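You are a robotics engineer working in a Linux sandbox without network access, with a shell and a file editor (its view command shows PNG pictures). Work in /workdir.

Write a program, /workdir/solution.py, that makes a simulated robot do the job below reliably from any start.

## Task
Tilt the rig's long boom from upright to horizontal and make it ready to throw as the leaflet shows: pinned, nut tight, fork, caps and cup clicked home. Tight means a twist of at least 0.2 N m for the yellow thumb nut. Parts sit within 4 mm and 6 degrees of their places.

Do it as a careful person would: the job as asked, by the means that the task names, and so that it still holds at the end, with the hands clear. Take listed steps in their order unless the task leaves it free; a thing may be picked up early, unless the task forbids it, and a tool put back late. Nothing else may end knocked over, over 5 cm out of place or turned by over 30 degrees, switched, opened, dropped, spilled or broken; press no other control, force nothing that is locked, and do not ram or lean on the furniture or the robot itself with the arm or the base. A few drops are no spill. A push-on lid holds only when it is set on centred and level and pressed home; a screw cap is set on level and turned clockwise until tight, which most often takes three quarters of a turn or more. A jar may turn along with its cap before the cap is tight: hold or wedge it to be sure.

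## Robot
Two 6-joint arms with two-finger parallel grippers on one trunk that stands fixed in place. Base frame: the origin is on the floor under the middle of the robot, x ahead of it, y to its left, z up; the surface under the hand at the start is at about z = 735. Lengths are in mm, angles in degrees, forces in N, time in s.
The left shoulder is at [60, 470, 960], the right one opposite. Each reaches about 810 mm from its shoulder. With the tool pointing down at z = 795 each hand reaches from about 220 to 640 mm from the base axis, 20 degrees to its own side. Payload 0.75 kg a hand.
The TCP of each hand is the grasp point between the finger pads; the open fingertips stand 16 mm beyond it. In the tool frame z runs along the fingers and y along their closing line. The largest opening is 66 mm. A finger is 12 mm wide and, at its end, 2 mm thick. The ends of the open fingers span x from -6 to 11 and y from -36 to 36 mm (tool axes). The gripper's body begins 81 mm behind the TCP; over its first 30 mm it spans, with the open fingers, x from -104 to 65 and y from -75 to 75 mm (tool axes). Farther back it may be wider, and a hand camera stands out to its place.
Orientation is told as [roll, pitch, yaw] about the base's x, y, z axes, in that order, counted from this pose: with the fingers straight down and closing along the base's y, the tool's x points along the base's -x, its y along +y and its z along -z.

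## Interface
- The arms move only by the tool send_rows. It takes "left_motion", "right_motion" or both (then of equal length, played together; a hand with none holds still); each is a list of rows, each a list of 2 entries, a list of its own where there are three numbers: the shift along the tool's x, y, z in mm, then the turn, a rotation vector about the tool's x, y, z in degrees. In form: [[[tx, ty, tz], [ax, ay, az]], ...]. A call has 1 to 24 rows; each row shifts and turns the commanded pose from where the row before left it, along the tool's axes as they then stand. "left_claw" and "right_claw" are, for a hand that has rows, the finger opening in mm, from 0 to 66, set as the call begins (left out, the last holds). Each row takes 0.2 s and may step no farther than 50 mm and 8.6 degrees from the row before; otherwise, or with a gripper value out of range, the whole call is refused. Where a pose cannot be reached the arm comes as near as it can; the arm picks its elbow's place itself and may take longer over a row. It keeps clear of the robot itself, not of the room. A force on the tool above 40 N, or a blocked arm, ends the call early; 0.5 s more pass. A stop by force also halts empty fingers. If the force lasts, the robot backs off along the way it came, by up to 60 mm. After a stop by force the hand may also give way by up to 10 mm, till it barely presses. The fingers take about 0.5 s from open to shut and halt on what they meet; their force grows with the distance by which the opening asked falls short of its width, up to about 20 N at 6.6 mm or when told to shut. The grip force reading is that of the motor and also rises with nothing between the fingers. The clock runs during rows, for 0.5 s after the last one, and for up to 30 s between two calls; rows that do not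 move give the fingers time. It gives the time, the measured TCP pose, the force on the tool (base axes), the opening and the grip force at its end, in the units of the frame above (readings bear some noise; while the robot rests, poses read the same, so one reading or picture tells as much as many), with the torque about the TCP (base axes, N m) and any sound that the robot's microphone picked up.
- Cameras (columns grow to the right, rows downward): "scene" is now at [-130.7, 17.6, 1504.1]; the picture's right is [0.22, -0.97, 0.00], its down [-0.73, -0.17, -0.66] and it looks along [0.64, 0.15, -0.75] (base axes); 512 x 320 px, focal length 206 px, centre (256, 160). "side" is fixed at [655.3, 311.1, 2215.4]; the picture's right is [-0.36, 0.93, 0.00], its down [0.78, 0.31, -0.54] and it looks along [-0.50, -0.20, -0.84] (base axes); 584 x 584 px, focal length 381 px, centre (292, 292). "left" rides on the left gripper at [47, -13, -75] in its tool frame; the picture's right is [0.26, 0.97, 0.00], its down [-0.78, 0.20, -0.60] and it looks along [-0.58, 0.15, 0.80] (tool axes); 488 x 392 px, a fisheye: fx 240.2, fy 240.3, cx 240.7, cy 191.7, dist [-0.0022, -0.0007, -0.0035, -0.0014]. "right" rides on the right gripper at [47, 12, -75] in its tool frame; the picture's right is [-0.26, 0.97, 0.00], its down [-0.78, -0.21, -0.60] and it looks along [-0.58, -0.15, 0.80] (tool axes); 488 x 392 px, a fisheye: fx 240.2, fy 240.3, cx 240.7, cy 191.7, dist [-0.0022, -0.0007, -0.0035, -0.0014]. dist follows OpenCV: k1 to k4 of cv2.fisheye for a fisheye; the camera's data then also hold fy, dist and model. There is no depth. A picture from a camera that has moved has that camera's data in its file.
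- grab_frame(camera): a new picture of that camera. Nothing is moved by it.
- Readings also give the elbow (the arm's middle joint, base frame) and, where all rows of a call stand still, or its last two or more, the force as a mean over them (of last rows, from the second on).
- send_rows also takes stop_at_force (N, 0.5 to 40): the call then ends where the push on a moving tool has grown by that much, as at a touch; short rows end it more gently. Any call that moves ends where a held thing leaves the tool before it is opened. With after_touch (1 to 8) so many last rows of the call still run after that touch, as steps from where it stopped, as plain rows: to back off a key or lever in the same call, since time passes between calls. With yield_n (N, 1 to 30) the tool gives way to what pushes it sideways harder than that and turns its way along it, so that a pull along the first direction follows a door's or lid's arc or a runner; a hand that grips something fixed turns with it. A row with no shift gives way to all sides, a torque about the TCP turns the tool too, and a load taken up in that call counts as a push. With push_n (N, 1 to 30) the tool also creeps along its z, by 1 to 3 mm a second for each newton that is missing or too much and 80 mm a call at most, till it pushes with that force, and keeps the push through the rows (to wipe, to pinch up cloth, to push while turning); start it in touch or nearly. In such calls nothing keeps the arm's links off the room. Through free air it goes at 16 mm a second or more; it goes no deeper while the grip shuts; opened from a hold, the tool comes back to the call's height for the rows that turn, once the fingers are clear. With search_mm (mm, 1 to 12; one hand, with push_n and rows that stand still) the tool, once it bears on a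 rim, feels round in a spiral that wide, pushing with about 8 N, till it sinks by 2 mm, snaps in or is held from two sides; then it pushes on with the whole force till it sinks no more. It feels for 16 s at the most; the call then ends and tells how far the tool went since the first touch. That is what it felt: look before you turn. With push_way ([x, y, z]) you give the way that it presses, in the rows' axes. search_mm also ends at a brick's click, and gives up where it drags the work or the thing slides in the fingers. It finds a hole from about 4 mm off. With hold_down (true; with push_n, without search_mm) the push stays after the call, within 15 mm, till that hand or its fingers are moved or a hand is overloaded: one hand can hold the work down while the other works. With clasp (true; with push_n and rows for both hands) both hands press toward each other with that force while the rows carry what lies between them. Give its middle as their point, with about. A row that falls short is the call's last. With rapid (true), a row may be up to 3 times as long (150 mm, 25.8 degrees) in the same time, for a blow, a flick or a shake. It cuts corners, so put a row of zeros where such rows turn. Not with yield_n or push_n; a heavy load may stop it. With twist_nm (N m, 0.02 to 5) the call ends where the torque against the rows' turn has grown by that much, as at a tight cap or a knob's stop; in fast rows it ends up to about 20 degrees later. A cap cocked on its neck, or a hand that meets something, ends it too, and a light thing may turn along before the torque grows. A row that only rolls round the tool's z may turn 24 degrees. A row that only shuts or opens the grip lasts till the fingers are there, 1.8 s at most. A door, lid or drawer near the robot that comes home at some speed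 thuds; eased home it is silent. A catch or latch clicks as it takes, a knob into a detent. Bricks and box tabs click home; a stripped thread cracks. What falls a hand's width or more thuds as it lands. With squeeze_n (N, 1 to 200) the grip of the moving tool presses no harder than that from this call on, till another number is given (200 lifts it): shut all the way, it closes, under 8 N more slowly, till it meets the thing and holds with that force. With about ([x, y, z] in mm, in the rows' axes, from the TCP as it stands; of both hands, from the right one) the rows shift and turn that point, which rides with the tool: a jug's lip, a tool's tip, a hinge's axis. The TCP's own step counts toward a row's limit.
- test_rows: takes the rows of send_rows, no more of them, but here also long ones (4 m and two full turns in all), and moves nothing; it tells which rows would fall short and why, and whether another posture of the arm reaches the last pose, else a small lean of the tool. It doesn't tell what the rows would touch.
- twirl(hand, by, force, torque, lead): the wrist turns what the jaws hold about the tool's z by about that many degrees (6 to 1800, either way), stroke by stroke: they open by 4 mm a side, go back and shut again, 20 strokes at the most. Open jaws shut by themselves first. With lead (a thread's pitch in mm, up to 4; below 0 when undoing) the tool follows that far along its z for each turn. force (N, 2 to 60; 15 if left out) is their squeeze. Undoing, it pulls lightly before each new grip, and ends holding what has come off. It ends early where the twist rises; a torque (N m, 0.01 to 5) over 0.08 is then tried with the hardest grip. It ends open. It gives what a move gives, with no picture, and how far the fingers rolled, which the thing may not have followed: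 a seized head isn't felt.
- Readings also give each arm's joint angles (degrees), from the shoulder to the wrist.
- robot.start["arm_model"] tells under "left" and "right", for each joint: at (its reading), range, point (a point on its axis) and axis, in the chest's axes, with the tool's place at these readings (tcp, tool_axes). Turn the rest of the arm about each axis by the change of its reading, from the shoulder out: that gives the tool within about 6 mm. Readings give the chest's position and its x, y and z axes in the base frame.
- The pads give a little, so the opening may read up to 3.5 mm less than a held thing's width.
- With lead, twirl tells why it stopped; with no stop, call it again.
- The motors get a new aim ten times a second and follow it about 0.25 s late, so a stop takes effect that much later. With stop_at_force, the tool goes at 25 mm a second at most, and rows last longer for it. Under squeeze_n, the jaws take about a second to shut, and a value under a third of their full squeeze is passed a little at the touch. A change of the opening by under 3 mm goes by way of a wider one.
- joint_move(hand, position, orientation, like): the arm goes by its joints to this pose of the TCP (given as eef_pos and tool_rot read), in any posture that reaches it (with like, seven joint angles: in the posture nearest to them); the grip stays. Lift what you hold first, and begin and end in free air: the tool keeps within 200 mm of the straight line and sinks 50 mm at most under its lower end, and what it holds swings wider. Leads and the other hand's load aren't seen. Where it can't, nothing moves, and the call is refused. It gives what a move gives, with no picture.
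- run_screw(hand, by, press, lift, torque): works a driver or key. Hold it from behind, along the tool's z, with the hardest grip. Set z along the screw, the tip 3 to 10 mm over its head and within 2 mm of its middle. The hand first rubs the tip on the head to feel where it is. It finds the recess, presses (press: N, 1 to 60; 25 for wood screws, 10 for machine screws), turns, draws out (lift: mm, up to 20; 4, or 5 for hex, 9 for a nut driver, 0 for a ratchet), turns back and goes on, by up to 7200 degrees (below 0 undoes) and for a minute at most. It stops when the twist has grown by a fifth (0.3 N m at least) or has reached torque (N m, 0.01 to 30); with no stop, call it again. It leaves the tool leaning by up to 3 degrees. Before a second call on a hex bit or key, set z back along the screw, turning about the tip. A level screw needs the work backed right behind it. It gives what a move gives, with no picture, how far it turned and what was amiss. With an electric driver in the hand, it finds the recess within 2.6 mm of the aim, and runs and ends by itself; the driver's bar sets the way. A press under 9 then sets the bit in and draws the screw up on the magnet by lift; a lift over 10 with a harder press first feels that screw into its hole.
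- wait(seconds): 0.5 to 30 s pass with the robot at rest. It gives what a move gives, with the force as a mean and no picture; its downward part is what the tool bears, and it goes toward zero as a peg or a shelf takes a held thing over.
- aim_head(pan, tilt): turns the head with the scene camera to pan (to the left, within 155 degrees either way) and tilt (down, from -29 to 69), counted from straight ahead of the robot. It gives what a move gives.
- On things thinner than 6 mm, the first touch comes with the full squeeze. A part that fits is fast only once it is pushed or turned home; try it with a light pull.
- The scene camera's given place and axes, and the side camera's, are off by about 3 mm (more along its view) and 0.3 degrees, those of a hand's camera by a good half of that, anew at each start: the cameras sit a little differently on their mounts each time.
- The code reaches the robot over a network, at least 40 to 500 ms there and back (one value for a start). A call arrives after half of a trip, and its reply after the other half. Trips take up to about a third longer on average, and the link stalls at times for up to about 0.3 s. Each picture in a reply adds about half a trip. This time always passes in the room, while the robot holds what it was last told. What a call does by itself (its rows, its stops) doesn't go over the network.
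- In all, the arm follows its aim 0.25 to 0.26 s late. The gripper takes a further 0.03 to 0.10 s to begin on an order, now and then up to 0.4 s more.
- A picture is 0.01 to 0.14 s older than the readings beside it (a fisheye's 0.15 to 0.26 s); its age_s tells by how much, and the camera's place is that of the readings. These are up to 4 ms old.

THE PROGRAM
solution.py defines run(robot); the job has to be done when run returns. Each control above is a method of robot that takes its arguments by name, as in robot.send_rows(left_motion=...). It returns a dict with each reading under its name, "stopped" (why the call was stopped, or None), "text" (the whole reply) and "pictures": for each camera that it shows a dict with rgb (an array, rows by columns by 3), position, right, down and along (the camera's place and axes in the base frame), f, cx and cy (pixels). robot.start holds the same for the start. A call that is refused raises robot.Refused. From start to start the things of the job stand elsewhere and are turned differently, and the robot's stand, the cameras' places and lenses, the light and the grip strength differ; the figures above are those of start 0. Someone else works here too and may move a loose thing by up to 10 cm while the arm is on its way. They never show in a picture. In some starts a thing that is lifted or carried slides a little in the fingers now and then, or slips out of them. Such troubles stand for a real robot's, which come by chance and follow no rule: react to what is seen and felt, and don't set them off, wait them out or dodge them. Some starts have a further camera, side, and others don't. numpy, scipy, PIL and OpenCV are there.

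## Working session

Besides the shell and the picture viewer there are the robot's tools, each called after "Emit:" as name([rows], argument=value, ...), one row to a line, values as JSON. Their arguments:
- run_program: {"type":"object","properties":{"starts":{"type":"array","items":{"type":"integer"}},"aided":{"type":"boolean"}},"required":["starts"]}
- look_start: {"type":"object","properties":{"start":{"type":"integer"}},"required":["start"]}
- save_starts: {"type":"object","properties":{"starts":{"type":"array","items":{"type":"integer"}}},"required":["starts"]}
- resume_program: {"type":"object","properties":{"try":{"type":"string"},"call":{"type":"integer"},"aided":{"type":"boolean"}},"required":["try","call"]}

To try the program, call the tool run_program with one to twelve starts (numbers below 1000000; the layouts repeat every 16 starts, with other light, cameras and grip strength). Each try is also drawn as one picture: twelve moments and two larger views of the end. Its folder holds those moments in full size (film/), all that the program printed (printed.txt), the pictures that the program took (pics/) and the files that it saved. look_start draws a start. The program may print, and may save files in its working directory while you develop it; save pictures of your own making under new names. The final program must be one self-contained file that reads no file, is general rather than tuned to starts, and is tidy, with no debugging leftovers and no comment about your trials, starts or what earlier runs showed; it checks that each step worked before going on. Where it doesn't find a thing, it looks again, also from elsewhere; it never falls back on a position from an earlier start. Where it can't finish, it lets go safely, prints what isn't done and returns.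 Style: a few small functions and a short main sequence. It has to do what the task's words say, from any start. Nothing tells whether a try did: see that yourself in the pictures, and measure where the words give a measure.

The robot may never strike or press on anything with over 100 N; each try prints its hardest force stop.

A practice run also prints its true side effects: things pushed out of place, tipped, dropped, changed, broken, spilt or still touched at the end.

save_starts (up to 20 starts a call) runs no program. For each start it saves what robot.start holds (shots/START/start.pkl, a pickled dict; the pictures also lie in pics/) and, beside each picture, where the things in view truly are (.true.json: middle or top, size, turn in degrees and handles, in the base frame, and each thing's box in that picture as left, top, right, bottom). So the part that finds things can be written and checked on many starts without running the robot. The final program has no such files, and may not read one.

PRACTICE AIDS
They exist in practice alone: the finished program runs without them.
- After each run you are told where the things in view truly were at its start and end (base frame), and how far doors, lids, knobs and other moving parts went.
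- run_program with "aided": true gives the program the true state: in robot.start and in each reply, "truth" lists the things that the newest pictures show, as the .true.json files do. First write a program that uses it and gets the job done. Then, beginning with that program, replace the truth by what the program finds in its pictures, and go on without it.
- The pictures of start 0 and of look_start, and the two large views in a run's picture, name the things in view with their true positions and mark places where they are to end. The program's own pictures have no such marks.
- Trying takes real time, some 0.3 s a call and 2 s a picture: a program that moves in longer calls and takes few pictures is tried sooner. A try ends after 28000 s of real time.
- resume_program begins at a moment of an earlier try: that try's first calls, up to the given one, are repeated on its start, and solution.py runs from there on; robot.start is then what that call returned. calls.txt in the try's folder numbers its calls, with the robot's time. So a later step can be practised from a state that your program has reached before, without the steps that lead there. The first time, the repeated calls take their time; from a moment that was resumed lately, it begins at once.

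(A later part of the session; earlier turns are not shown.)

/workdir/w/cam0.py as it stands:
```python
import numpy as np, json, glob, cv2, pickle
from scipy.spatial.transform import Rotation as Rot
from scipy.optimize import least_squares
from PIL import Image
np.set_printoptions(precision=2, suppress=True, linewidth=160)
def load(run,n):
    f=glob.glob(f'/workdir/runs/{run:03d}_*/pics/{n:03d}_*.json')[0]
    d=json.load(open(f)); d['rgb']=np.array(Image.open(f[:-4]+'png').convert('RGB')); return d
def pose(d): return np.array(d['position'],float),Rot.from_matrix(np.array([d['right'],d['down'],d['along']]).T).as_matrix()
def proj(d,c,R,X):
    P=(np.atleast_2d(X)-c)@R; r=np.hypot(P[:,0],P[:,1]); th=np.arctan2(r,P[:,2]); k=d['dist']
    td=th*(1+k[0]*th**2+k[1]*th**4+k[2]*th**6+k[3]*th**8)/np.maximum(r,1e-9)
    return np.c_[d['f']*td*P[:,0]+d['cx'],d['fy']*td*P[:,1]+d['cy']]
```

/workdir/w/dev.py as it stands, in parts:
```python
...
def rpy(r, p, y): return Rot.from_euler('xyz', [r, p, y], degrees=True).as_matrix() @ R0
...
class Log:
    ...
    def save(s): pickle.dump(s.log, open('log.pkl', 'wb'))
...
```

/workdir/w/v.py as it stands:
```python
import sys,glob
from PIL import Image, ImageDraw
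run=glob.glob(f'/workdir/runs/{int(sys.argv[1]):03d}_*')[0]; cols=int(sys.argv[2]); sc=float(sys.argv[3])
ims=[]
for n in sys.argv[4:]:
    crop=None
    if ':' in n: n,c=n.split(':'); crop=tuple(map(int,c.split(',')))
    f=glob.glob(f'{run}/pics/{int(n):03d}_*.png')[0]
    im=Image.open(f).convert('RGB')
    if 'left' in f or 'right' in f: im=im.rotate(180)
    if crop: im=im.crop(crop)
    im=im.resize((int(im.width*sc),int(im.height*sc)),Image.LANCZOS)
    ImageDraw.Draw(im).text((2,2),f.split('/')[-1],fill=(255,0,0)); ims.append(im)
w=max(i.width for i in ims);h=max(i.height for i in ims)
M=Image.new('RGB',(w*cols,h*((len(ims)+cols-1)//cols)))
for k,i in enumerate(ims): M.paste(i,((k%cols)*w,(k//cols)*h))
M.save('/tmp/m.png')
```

```bash
cd /workdir; head -22 runs/005_start4/printed.txt | tr -s ' '; ls runs/005_start4/pics | grep png | tr '\n' ' '
```

```text
right jm [ 330. -330. 1000.] [ 27.4 -9.1 111.8 0. 77.3 7.4] qe [ 0.3 1.9 -0.6 0. 0.6 0.5] pe [ 0.6 2.1 -7.2] t 1.5 w1.5 None []
left jm [353.1 86.6 795.9] [-52.6 38. 85.2 0. 56.8 -2.6] qe [ 0.2 0.3 -0.3 -0.1 0.5 -0.3] pe [ 0.3 1.3 -1.5] t 3.0 w1.6 None []
left jm [336.9 105.8 797.9] [-53.5 24. 118.8 13.7 7.5 -16.6] qe [ 0.2 2.1 -0.3 -1.3 0.2 1.2] pe [ -1.5 4.8 -15.7] t 5.3 w1.7 None []
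left jm [383.1 156.4 781.1] [-44.1 34.7 95.1 0. 50.2 -4.1] qe [-0.3 0.1 1. 0.2 -0.6 -0.2] pe [-5. 2.3 -5. ] t 7.4 w1.9 None []
left jm [361.3 170.9 787.8] [-51.9 23.2 123.8 66.3 16.8 -93.7] qe [ 0.1 2.1 -0.3 -1. 0.4 1. ] pe [ -2.2 5.6 -14.2] t 9.9 w2.5 None []
left jm [281.5 162.5 781.1] [-54.2 25.1 113.7 0. 41.2 -4.2] qe [ 0. 0.1 0.8 0.5 -0.1 -0.6] pe [-2. 5.4 -3.5] t 12.5 w2.2 None []
refused [261.3 179.9 787.8] [ -67.2 17. 136.7 77.7 22.1 -119.9] it found no way there; nothing moved
left jm [300.2 297.5 781.1] [-35.7 15. 132.6 0. 32.3 -5.7] qe [-0.3 1.9 -0.4 0.2 0.4 -0. ] pe [-4. 1.2 -8.6] t 14.3 w1.3 None []
left jm [275.2 306.9 787.8] [-54.7 9.4 152.7 -88.7 -24.1 37.8] qe [ 0.2 1.4 -0.5 -1.2 0.4 1.1] pe [-1.4 1. -6.1] t 17.3 w2.7 None []
left jm [300. 250. 960.] [-42.5 -3. 113.1 0. 69.9 -12.5] qe [-0.2 1.7 0.9 -0.1 -0.3 0.4] pe [ -4. 1.4 -13.9] t 20.4 w2.7 None []
left jm [437.2 95. 938.8] [-44.8 38.3 55.6 0. 86.1 -44.8] qe [ 0.1 0.3 0.9 0.1 -0.1 0.5] pe [-1.2 3.4 -8.1] t 22.5 w2.3 None []
left jm [400.7 126.5 950.3] [-46.4 20.3 84. 3.1 66.2 -17.4] qe [ 0.3 2.5 -0.4 -0.4 0.4 -0.4] pe [ 0.6 1. -19.7] t 24.3 w1.2 None []
left jm [388. 78.2 872.6] [-58.1 28.7 89.2 27.3 51.5 -73.3] qe [ 0.2 0.3 -0. -0.4 0.3 0.2] pe [ 0.2 1.7 -1.9] t 26.3 w1.7 None []
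left jm [378.5 183.3 960.8] [-40.5 4. 106.8 -4.3 49.5 11.7] qe [-0.2 2.1 -0.3 0.2 0.4 -0.1] pe [ -0.8 -0.7 -14.4] t 28.7 w1.5 None []
left jm [393.7 92.9 894.8] [-56.1 30.2 80.7 21.4 65.7 -84.3] qe [ 0.3 0.3 0.7 -0.5 0. 0.5] pe [-2.1 4.6 -7.4] t 31.2 w1.8 None []
left jm [452.8 223.7 950.3] [-28.3 19.4 85.3 -9.3 70.8 64.4] qe [-0.3 2.3 0.1 0.3 -0.3 -0.5] pe [ -1.4 -0.5 -19.1] t 34.3 w2.4 None []
unreachable [487.4 86.8 987.7]
left jm [ 300. 330. 1000.] [-30.3 -14. 116.7 0. 77.3 -10.3] qe [ 0.2 1.7 -0.4 -0.1 0.1 0.3] pe [ 2.2 -1.1 -6.2] t 36.6 w1.8 None []
right jm [ 427.7 -179.7 783.1] [38.3 37.2 89.8 0. 53.1 18.3] qe [-0.1 0.3 0.6 -0.1 0.7 -0.1] pe [-4.9 -5.6 -5.1] t 38.4 w1.7 None []
right jm [ 411.3 -189. 789.8] [ 30.5 26.5 116.4 55.9 22.6 -89.3] qe [ 0.1 2.2 -0.1 0.5 0.3 -0.7] pe [ -6.6 -1.9 -16.3] t 41.1 w1.8 None []
right jm [ 401. -183.3 789.8] [ 52.4 31. 107.3 134.2 -41.7 -72.6] qe [-0.1 0.3 0.6 0. 0.2 -0.4] pe [-2.6 -3.8 -4.9] t 43.9 w2.2 None []
right jm [308.6 -63.5 814.1] [58.6 35.1 86.6 0. 58.3 38.6] qe [-0.2 0.3 0.8 0.3 -0.2 -0.3] pe [-2. -4.4 -6. ] t 47.8 w3.2 None []
000_left.png 000_right.png 000_scene.png 000_side.png 003_left.png 006_left.png 008_left.png 010_left.png 013_left.png 016_left.png 018_left.png 022_left.png 024_left.png 027_left.png 029_left.png 031_left.png 034_left.png 037_right.png 040_right.png 042_right.png 045_right.png 047_right.png 049_right.png 053_right.png 055_right.png 058_right.png 060_right.png 062_right.png 065_right.png 067_right.png 071_right.png 073_right.png 075_right.png 
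```

```bash
cd /workdir; C=150,170,350,392; python3 w/v.py 5 4 2.4 3:$C 6:$C 8:$C 10:$C 13:$C 16:$C 18:$C 37:$C 40:$C 42:$C 47:$C 49:$C; cp /tmp/m.png /tmp/m2.png; python3 w/v.py 5 3 2.4 53:120,120,380,392 55:120,120,380,392 58:120,120,380,392 60:120,120,380,392 45:120,120,380,392 62:120,120,380,392
```

```text
(no output)
```

View /tmp/m2.png

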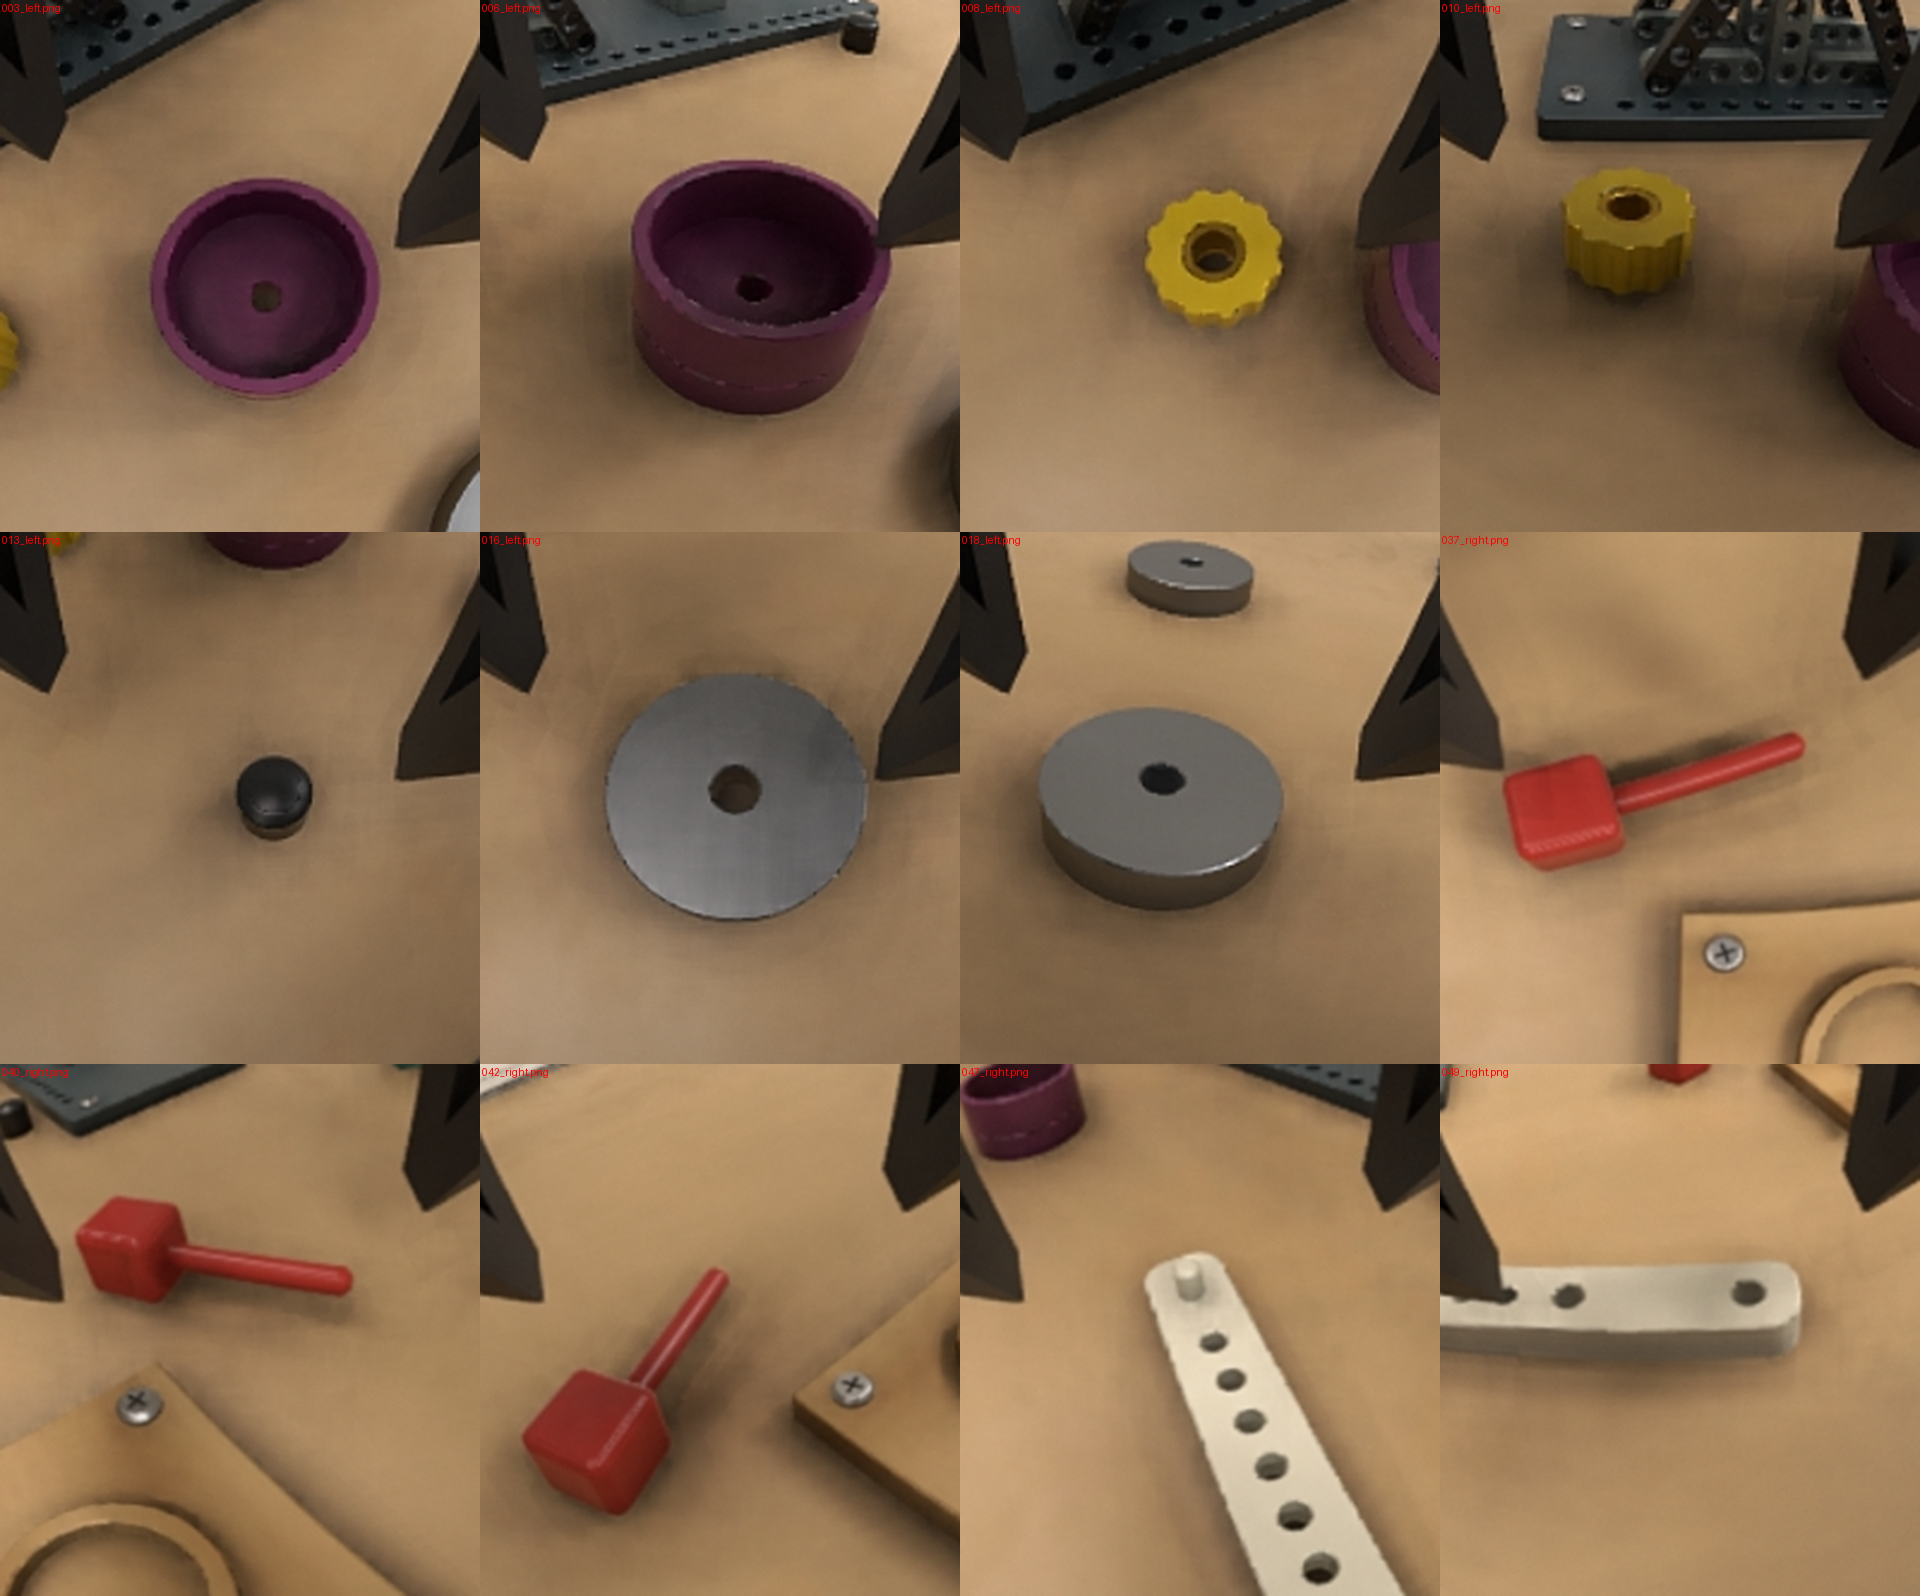

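View /tmp/m.png

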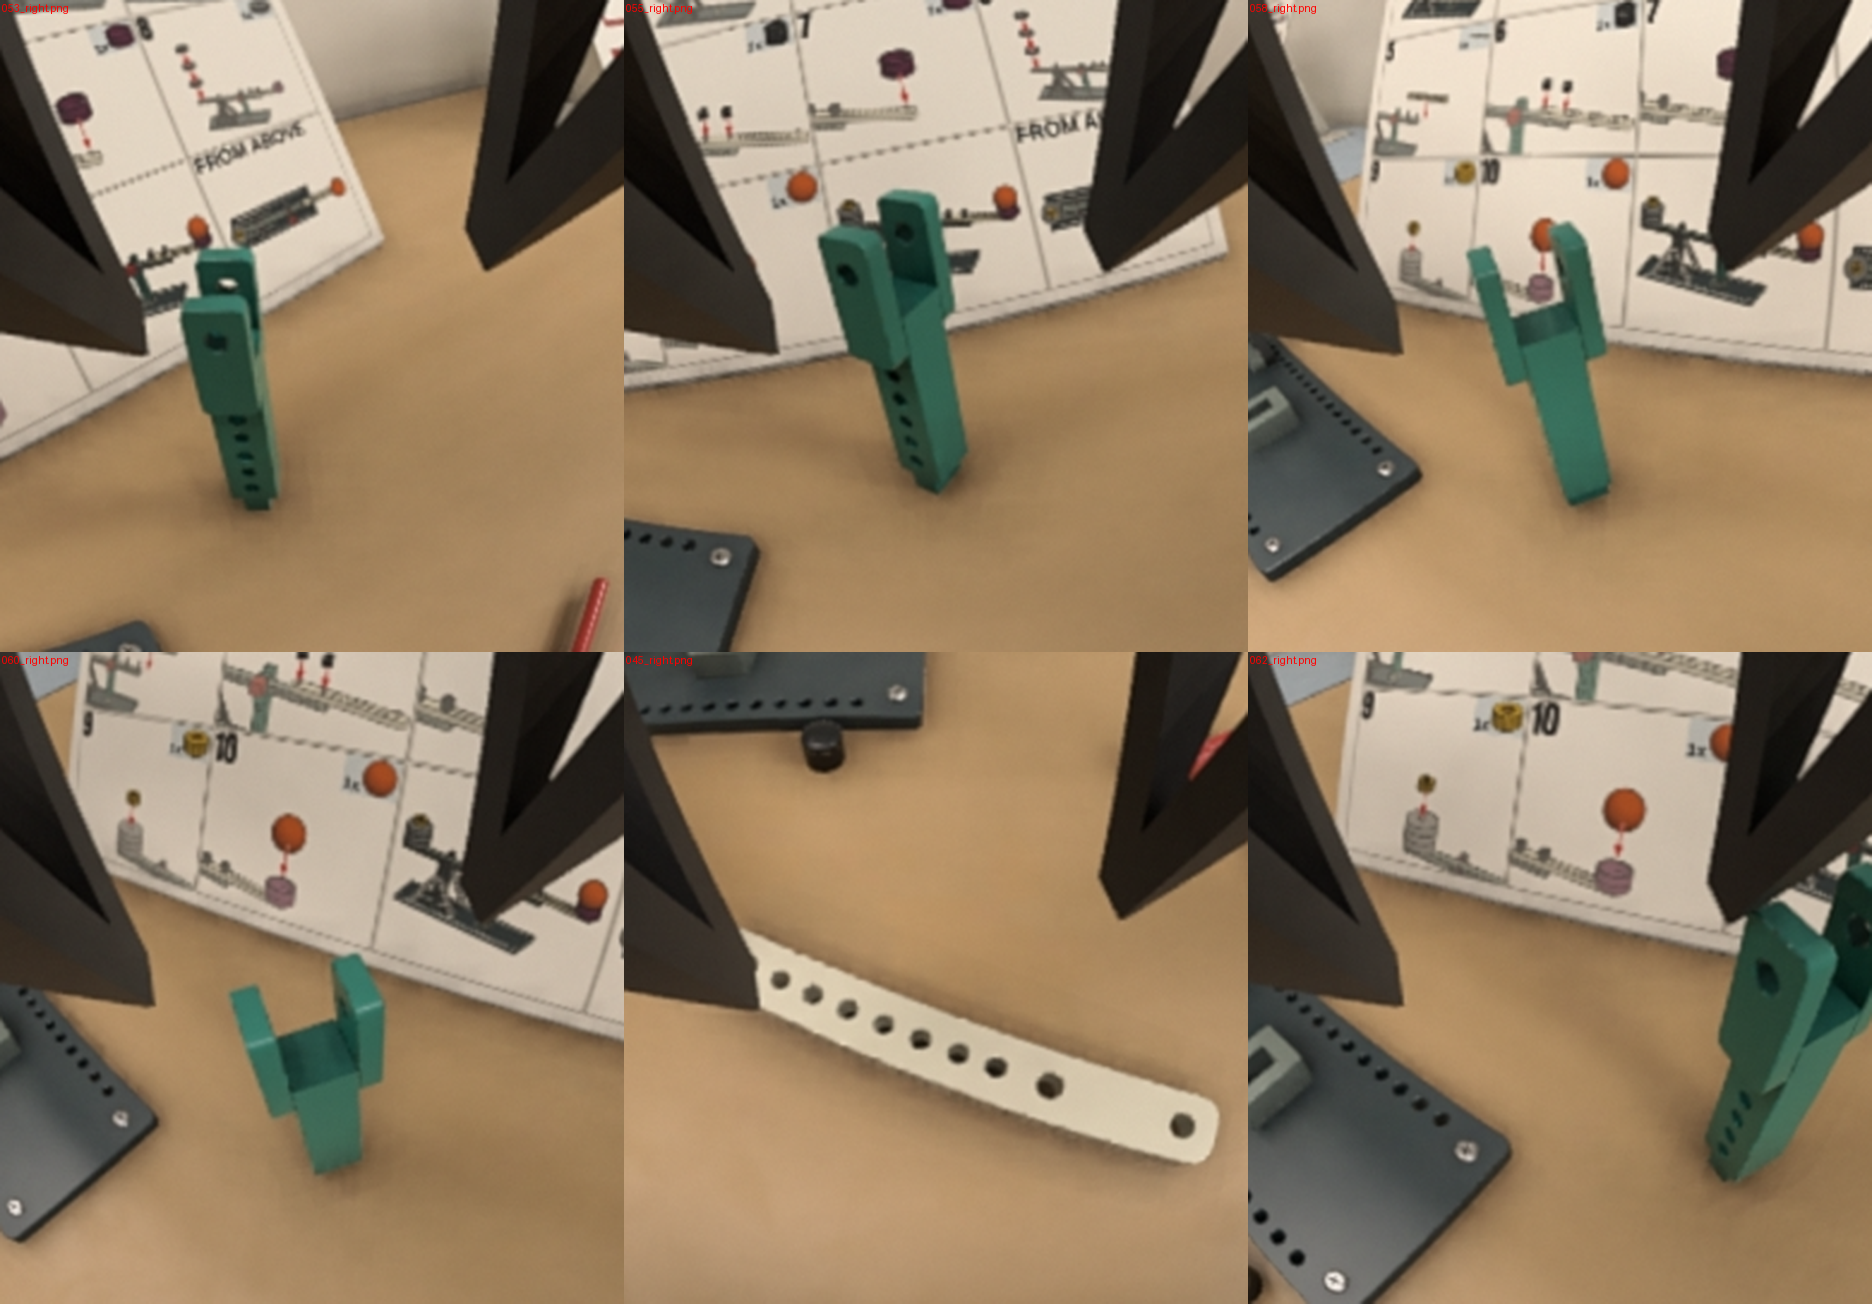

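```bash
cd /workdir; python3 - <<'E'
import sys; sys.path.insert(0,'/workdir/w')
from cam0 import *
from PIL import ImageDraw
ims=[]
for n in (42,71,73,75):
    d=load(5,n); im=(255*(d['rgb']/255.)**0.55).astype(np.uint8)
    im=cv2.resize(im,None,fx=2,fy=2,interpolation=cv2.INTER_CUBIC)
    for x in range(0,488,50):
        for y in range(0,392,50): cv2.circle(im,(2*x,2*y),2,(255,0,0),-1)
    ims.append(im)
Image.fromarray(np.vstack([np.hstack(ims[:2]),np.hstack(ims[2:])])).save('/tmp/m.png')
E
```

```text
(no output)
```

View /tmp/m.png

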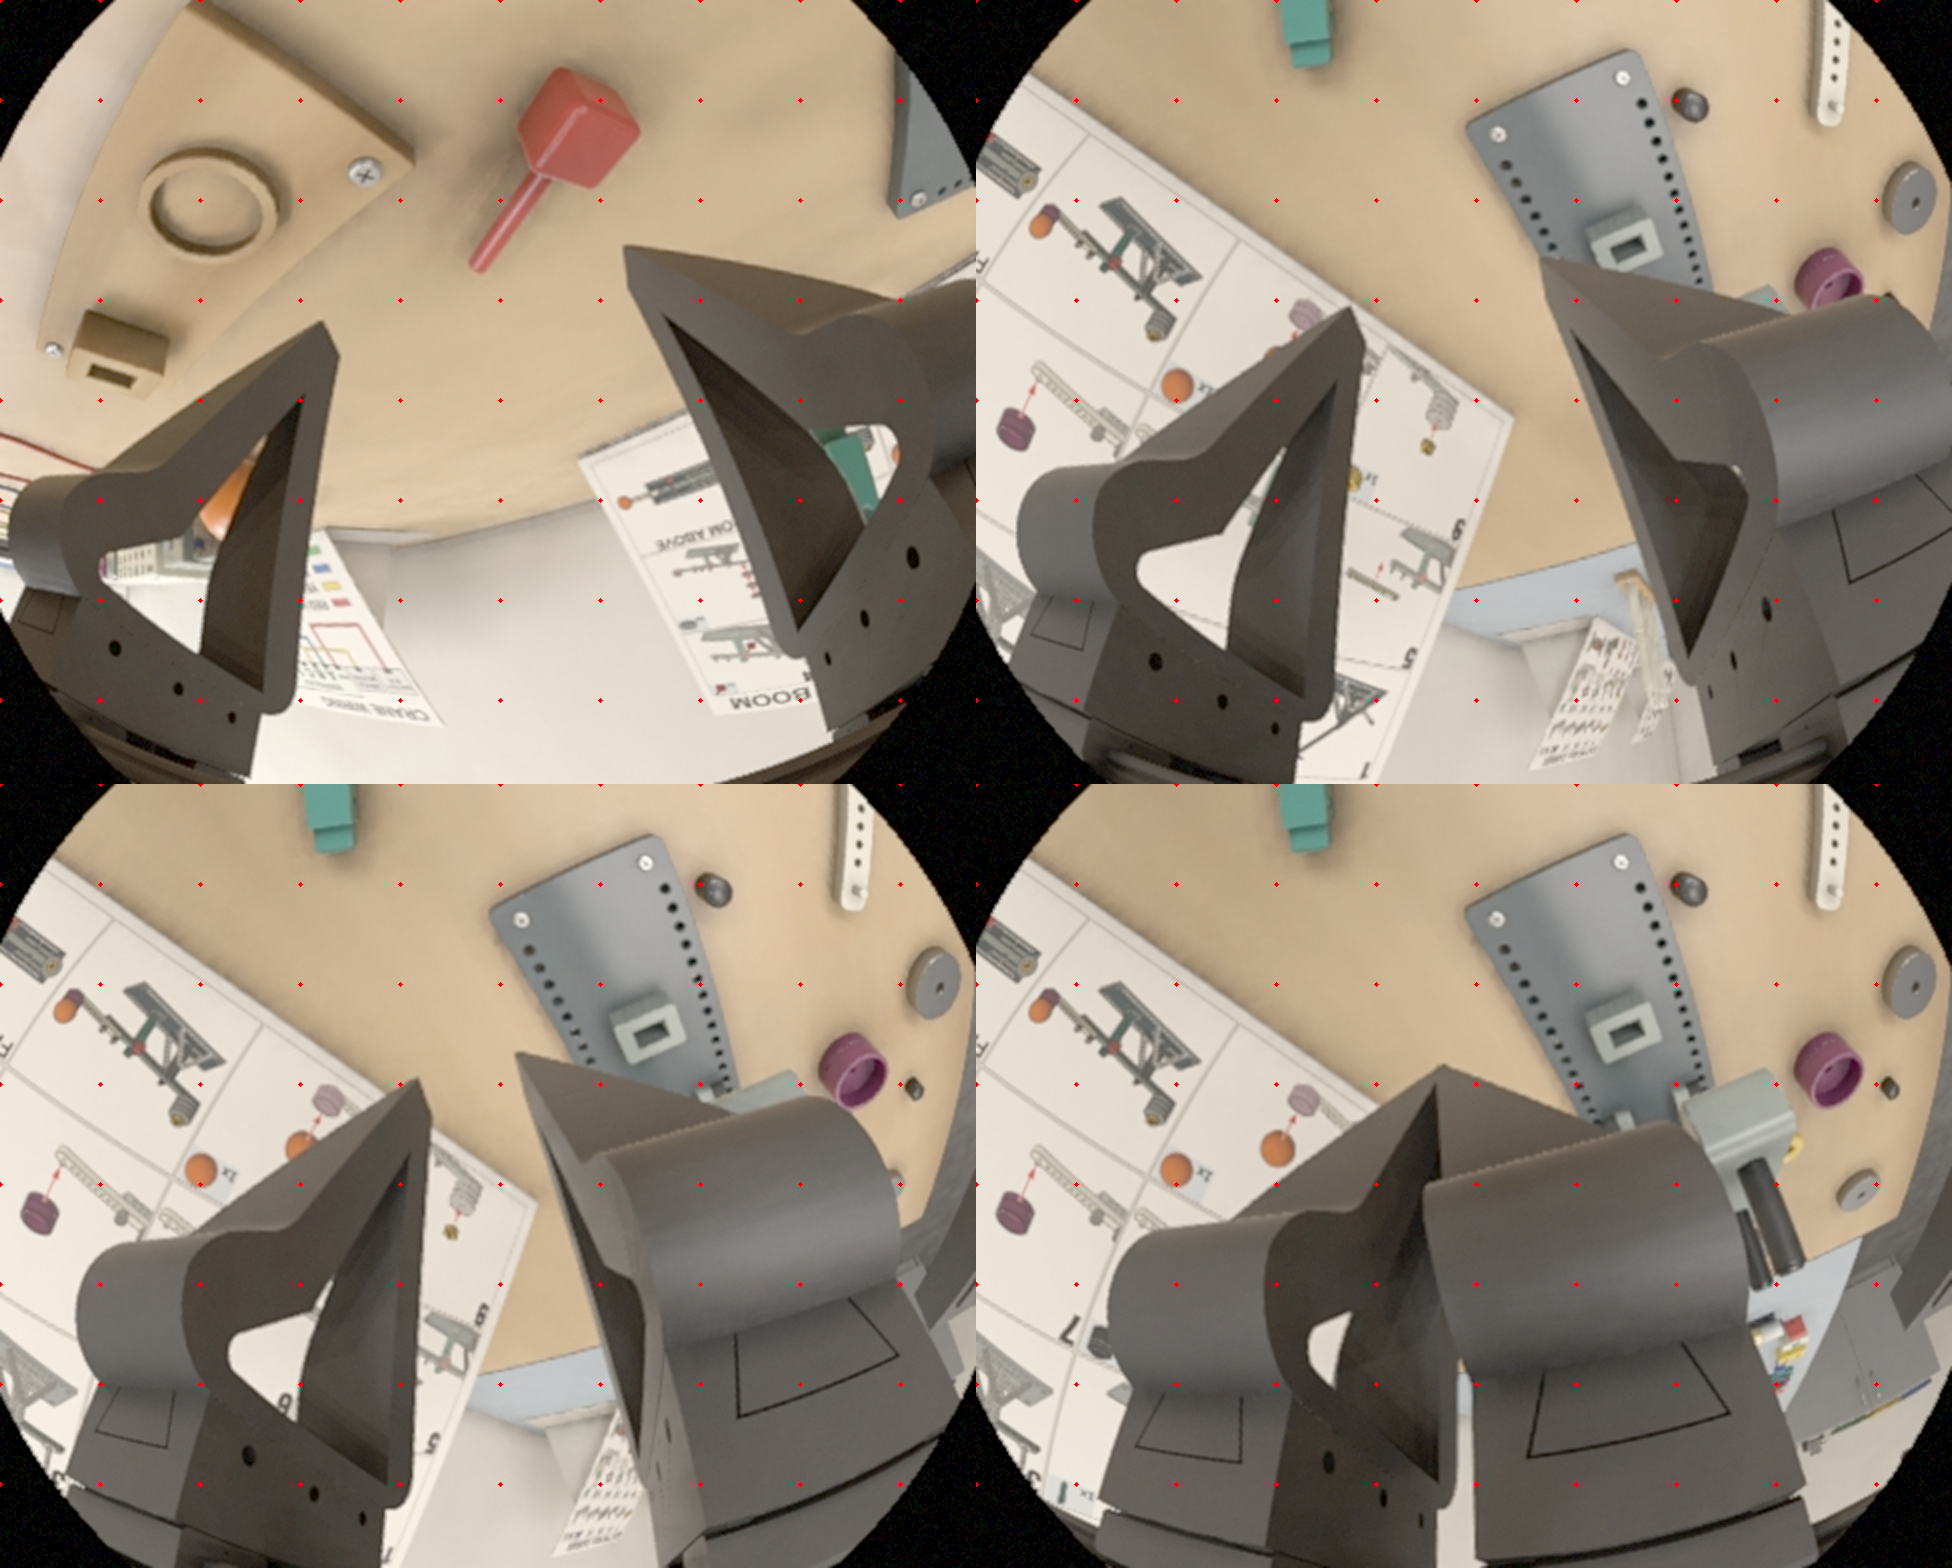

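```bash
cd /workdir; cat > /tmp/a.py <<'E'
import sys; sys.path.insert(0,'/workdir/w')
from cam0 import *
from dev import rpy
L=pickle.load(open('/workdir/runs/005_start4/log.pkl','rb'))
st=L[0][2]; d=st['pictures']['right']; c,R=pose(d); Rt=rpy(*st['right_tool_rot']); c=Rt.T@(c-st['right_eef_pos']); R=Rt.T@R
op=[66,40.7,20.3,0]
def tri(name,obs):
    def f(X):
        r=[]
        for sg,i,uv in obs: r+=list(proj(d,c,R,np.array([X[0],sg*(op[i]/2+X[1]),X[2]]))[0]-np.array(uv)/2+.25)
        return r
    s=least_squares(f,[0,0,-20]); print(name,s.x,s.fun.round(1))
tri('A',[(-1,0,(322,321)),(-1,1,(374,306)),(-1,2,(418,294)),(1,0,(624,246)),(1,1,(562,256)),(1,2,(516,269))])
tri('B',[(-1,0,(339,356)),(-1,1,(389,342)),(-1,2,(432,331)),(1,0,(628,287)),(1,1,(570,297)),(1,2,(524,309))])
tri('holetip',[(-1,0,(305,395)),(-1,1,(360,381)),(-1,2,(409,368)),(1,0,(662,312)),(1,1,(596,327))])
tri('holebase',[(-1,0,(263,694)),(-1,1,(328,699)),(-1,2,(388,702)),(1,0,(800,628)),(1,1,(714,656))])
tri('C',[(-1,0,(292,705)),(-1,1,(354,715)),(-1,2,(410,716)),(1,0,(785,655)),(1,1,(704,680))])
tri('D',[(-1,0,(140,468)),(-1,1,(227,460)),(-1,2,(290,447)),(1,0,(795,335)),(1,1,(682,357))])
tri('E',[(-1,0,(100,472)),(-1,1,(160,462)),(-1,2,(235,450)),(1,0,(860,315)),(1,1,(725,345)),(1,2,(610,372))])
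tri('Eout',[(-1,0,(45,478)),(-1,1,(85,468)),(-1,2,(130,458)),(-1,3,(185,440)),(1,1,(880,297)),(1,2,(800,314)),(1,3,(680,338))])
tri('F',[(-1,0,(62,530)),(-1,1,(117,530)),(-1,2,(182,525)),(-1,3,(288,520)),(1,0,(935,420)),(1,1,(800,480))])
tri('Fout',[(-1,0,(10,545)),(-1,1,(42,535)),(-1,2,(78,535)),(-1,3,(132,530)),(1,2,(898,450)),(1,3,(772,500))])
tri('screw1',[(-1,0,(115,648)),(-1,1,(179,661)),(-1,2,(248,671)),(-1,3,(353,678)),(1,0,(912,558)),(1,1,(790,610))])
tri('screw2',[(-1,0,(178,689)),(-1,1,(246,702)),(-1,2,(314,709)),(-1,3,(407,715)),(1,0,(865,618)),(1,1,(758,660))])
tri('bendout',[(-1,0,(135,462)),(-1,1,(165,458)),(-1,2,(175,455)),(1,0,(895,298)),(1,1,(810,315)),(1,2,(720,328))])
E
python3 /tmp/a.py
```

```text
A [ 9.7 -0.3 13.7] [-0.2 -0.6  0.  -0.6  0.9 -0.7  1.  -0.1  1.3  1.1 -0.8  0.2]
B [ 0.8 -0.5 13.1] [-0.4 -0.9  0.3 -0.4  1.  -0.4  1.3 -0.2  0.7  1.  -0.4  0.3]
holetip [ 3.3  1.5 -3.7] [-0.6 -0.8  0.3 -0.6  1.1  0.1  1.4  0.5 -0.1  0.2]
holebase [-16.7   7.2 -55.5] [-0.1 -1.3 -0.1 -0.7  0.5 -1.   0.1  1.4  0.7  1. ]
C [-24.3   6.7 -56.1] [-0.8  1.9 -0.1 -0.4  1.  -0.  -0.5 -0.5  0.5 -0.8]
D [ 21.    4.3 -40.7] [ 5.1  0.4 -4.7 -1.8 -0.9 -2.1  1.2  0.5 -1.1  2.6]
E [ 25.4   7.  -45.5] [ 0.3  0.9  0.9  0.  -2.9 -0.6 -3.2  1.2  2.7 -0.2 -1.4 -0.3]
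Eout [ 26.3  23.7 -44.5] [ 0.2 -1.5 -0.  -0.8 -1.2 -0.4 -0.8  2.5  0.  -0.2 -3.4  0.4  1.8 -0. ]
F [ 25.6   6.3 -56.9] [ -1.5   8.    0.3   8.3   2.5  10.   -0.8   9.5  -3.3  -9.4  -5.3 -16.6]
Fout [ 24.9  24.6 -57.8] [ -1.6   3.3  -0.7   9.9   0.2  11.1  -0.6  14.4  -4.   -8.7  -3.4 -13.6]
screw1 [ 13.1   7.  -62.4] [-0.6 -0.6  0.2 -0.1  2.1  0.1 -2.5 -0.1  0.3  0.1 -0.9  0.5]
screw2 [  1.3   7.1 -62.4] [-0.4 -0.6  0.1 -0.5  1.6  0.4 -2.  -0.5  0.2  0.5 -0.6  0.6]
bendout [ 18.3  22.9 -34.2] [-12.3   1.2  -4.4  -1.6  13.7  -4.9  -4.4   1.   -0.4   0.7   6.3   2.4]
```

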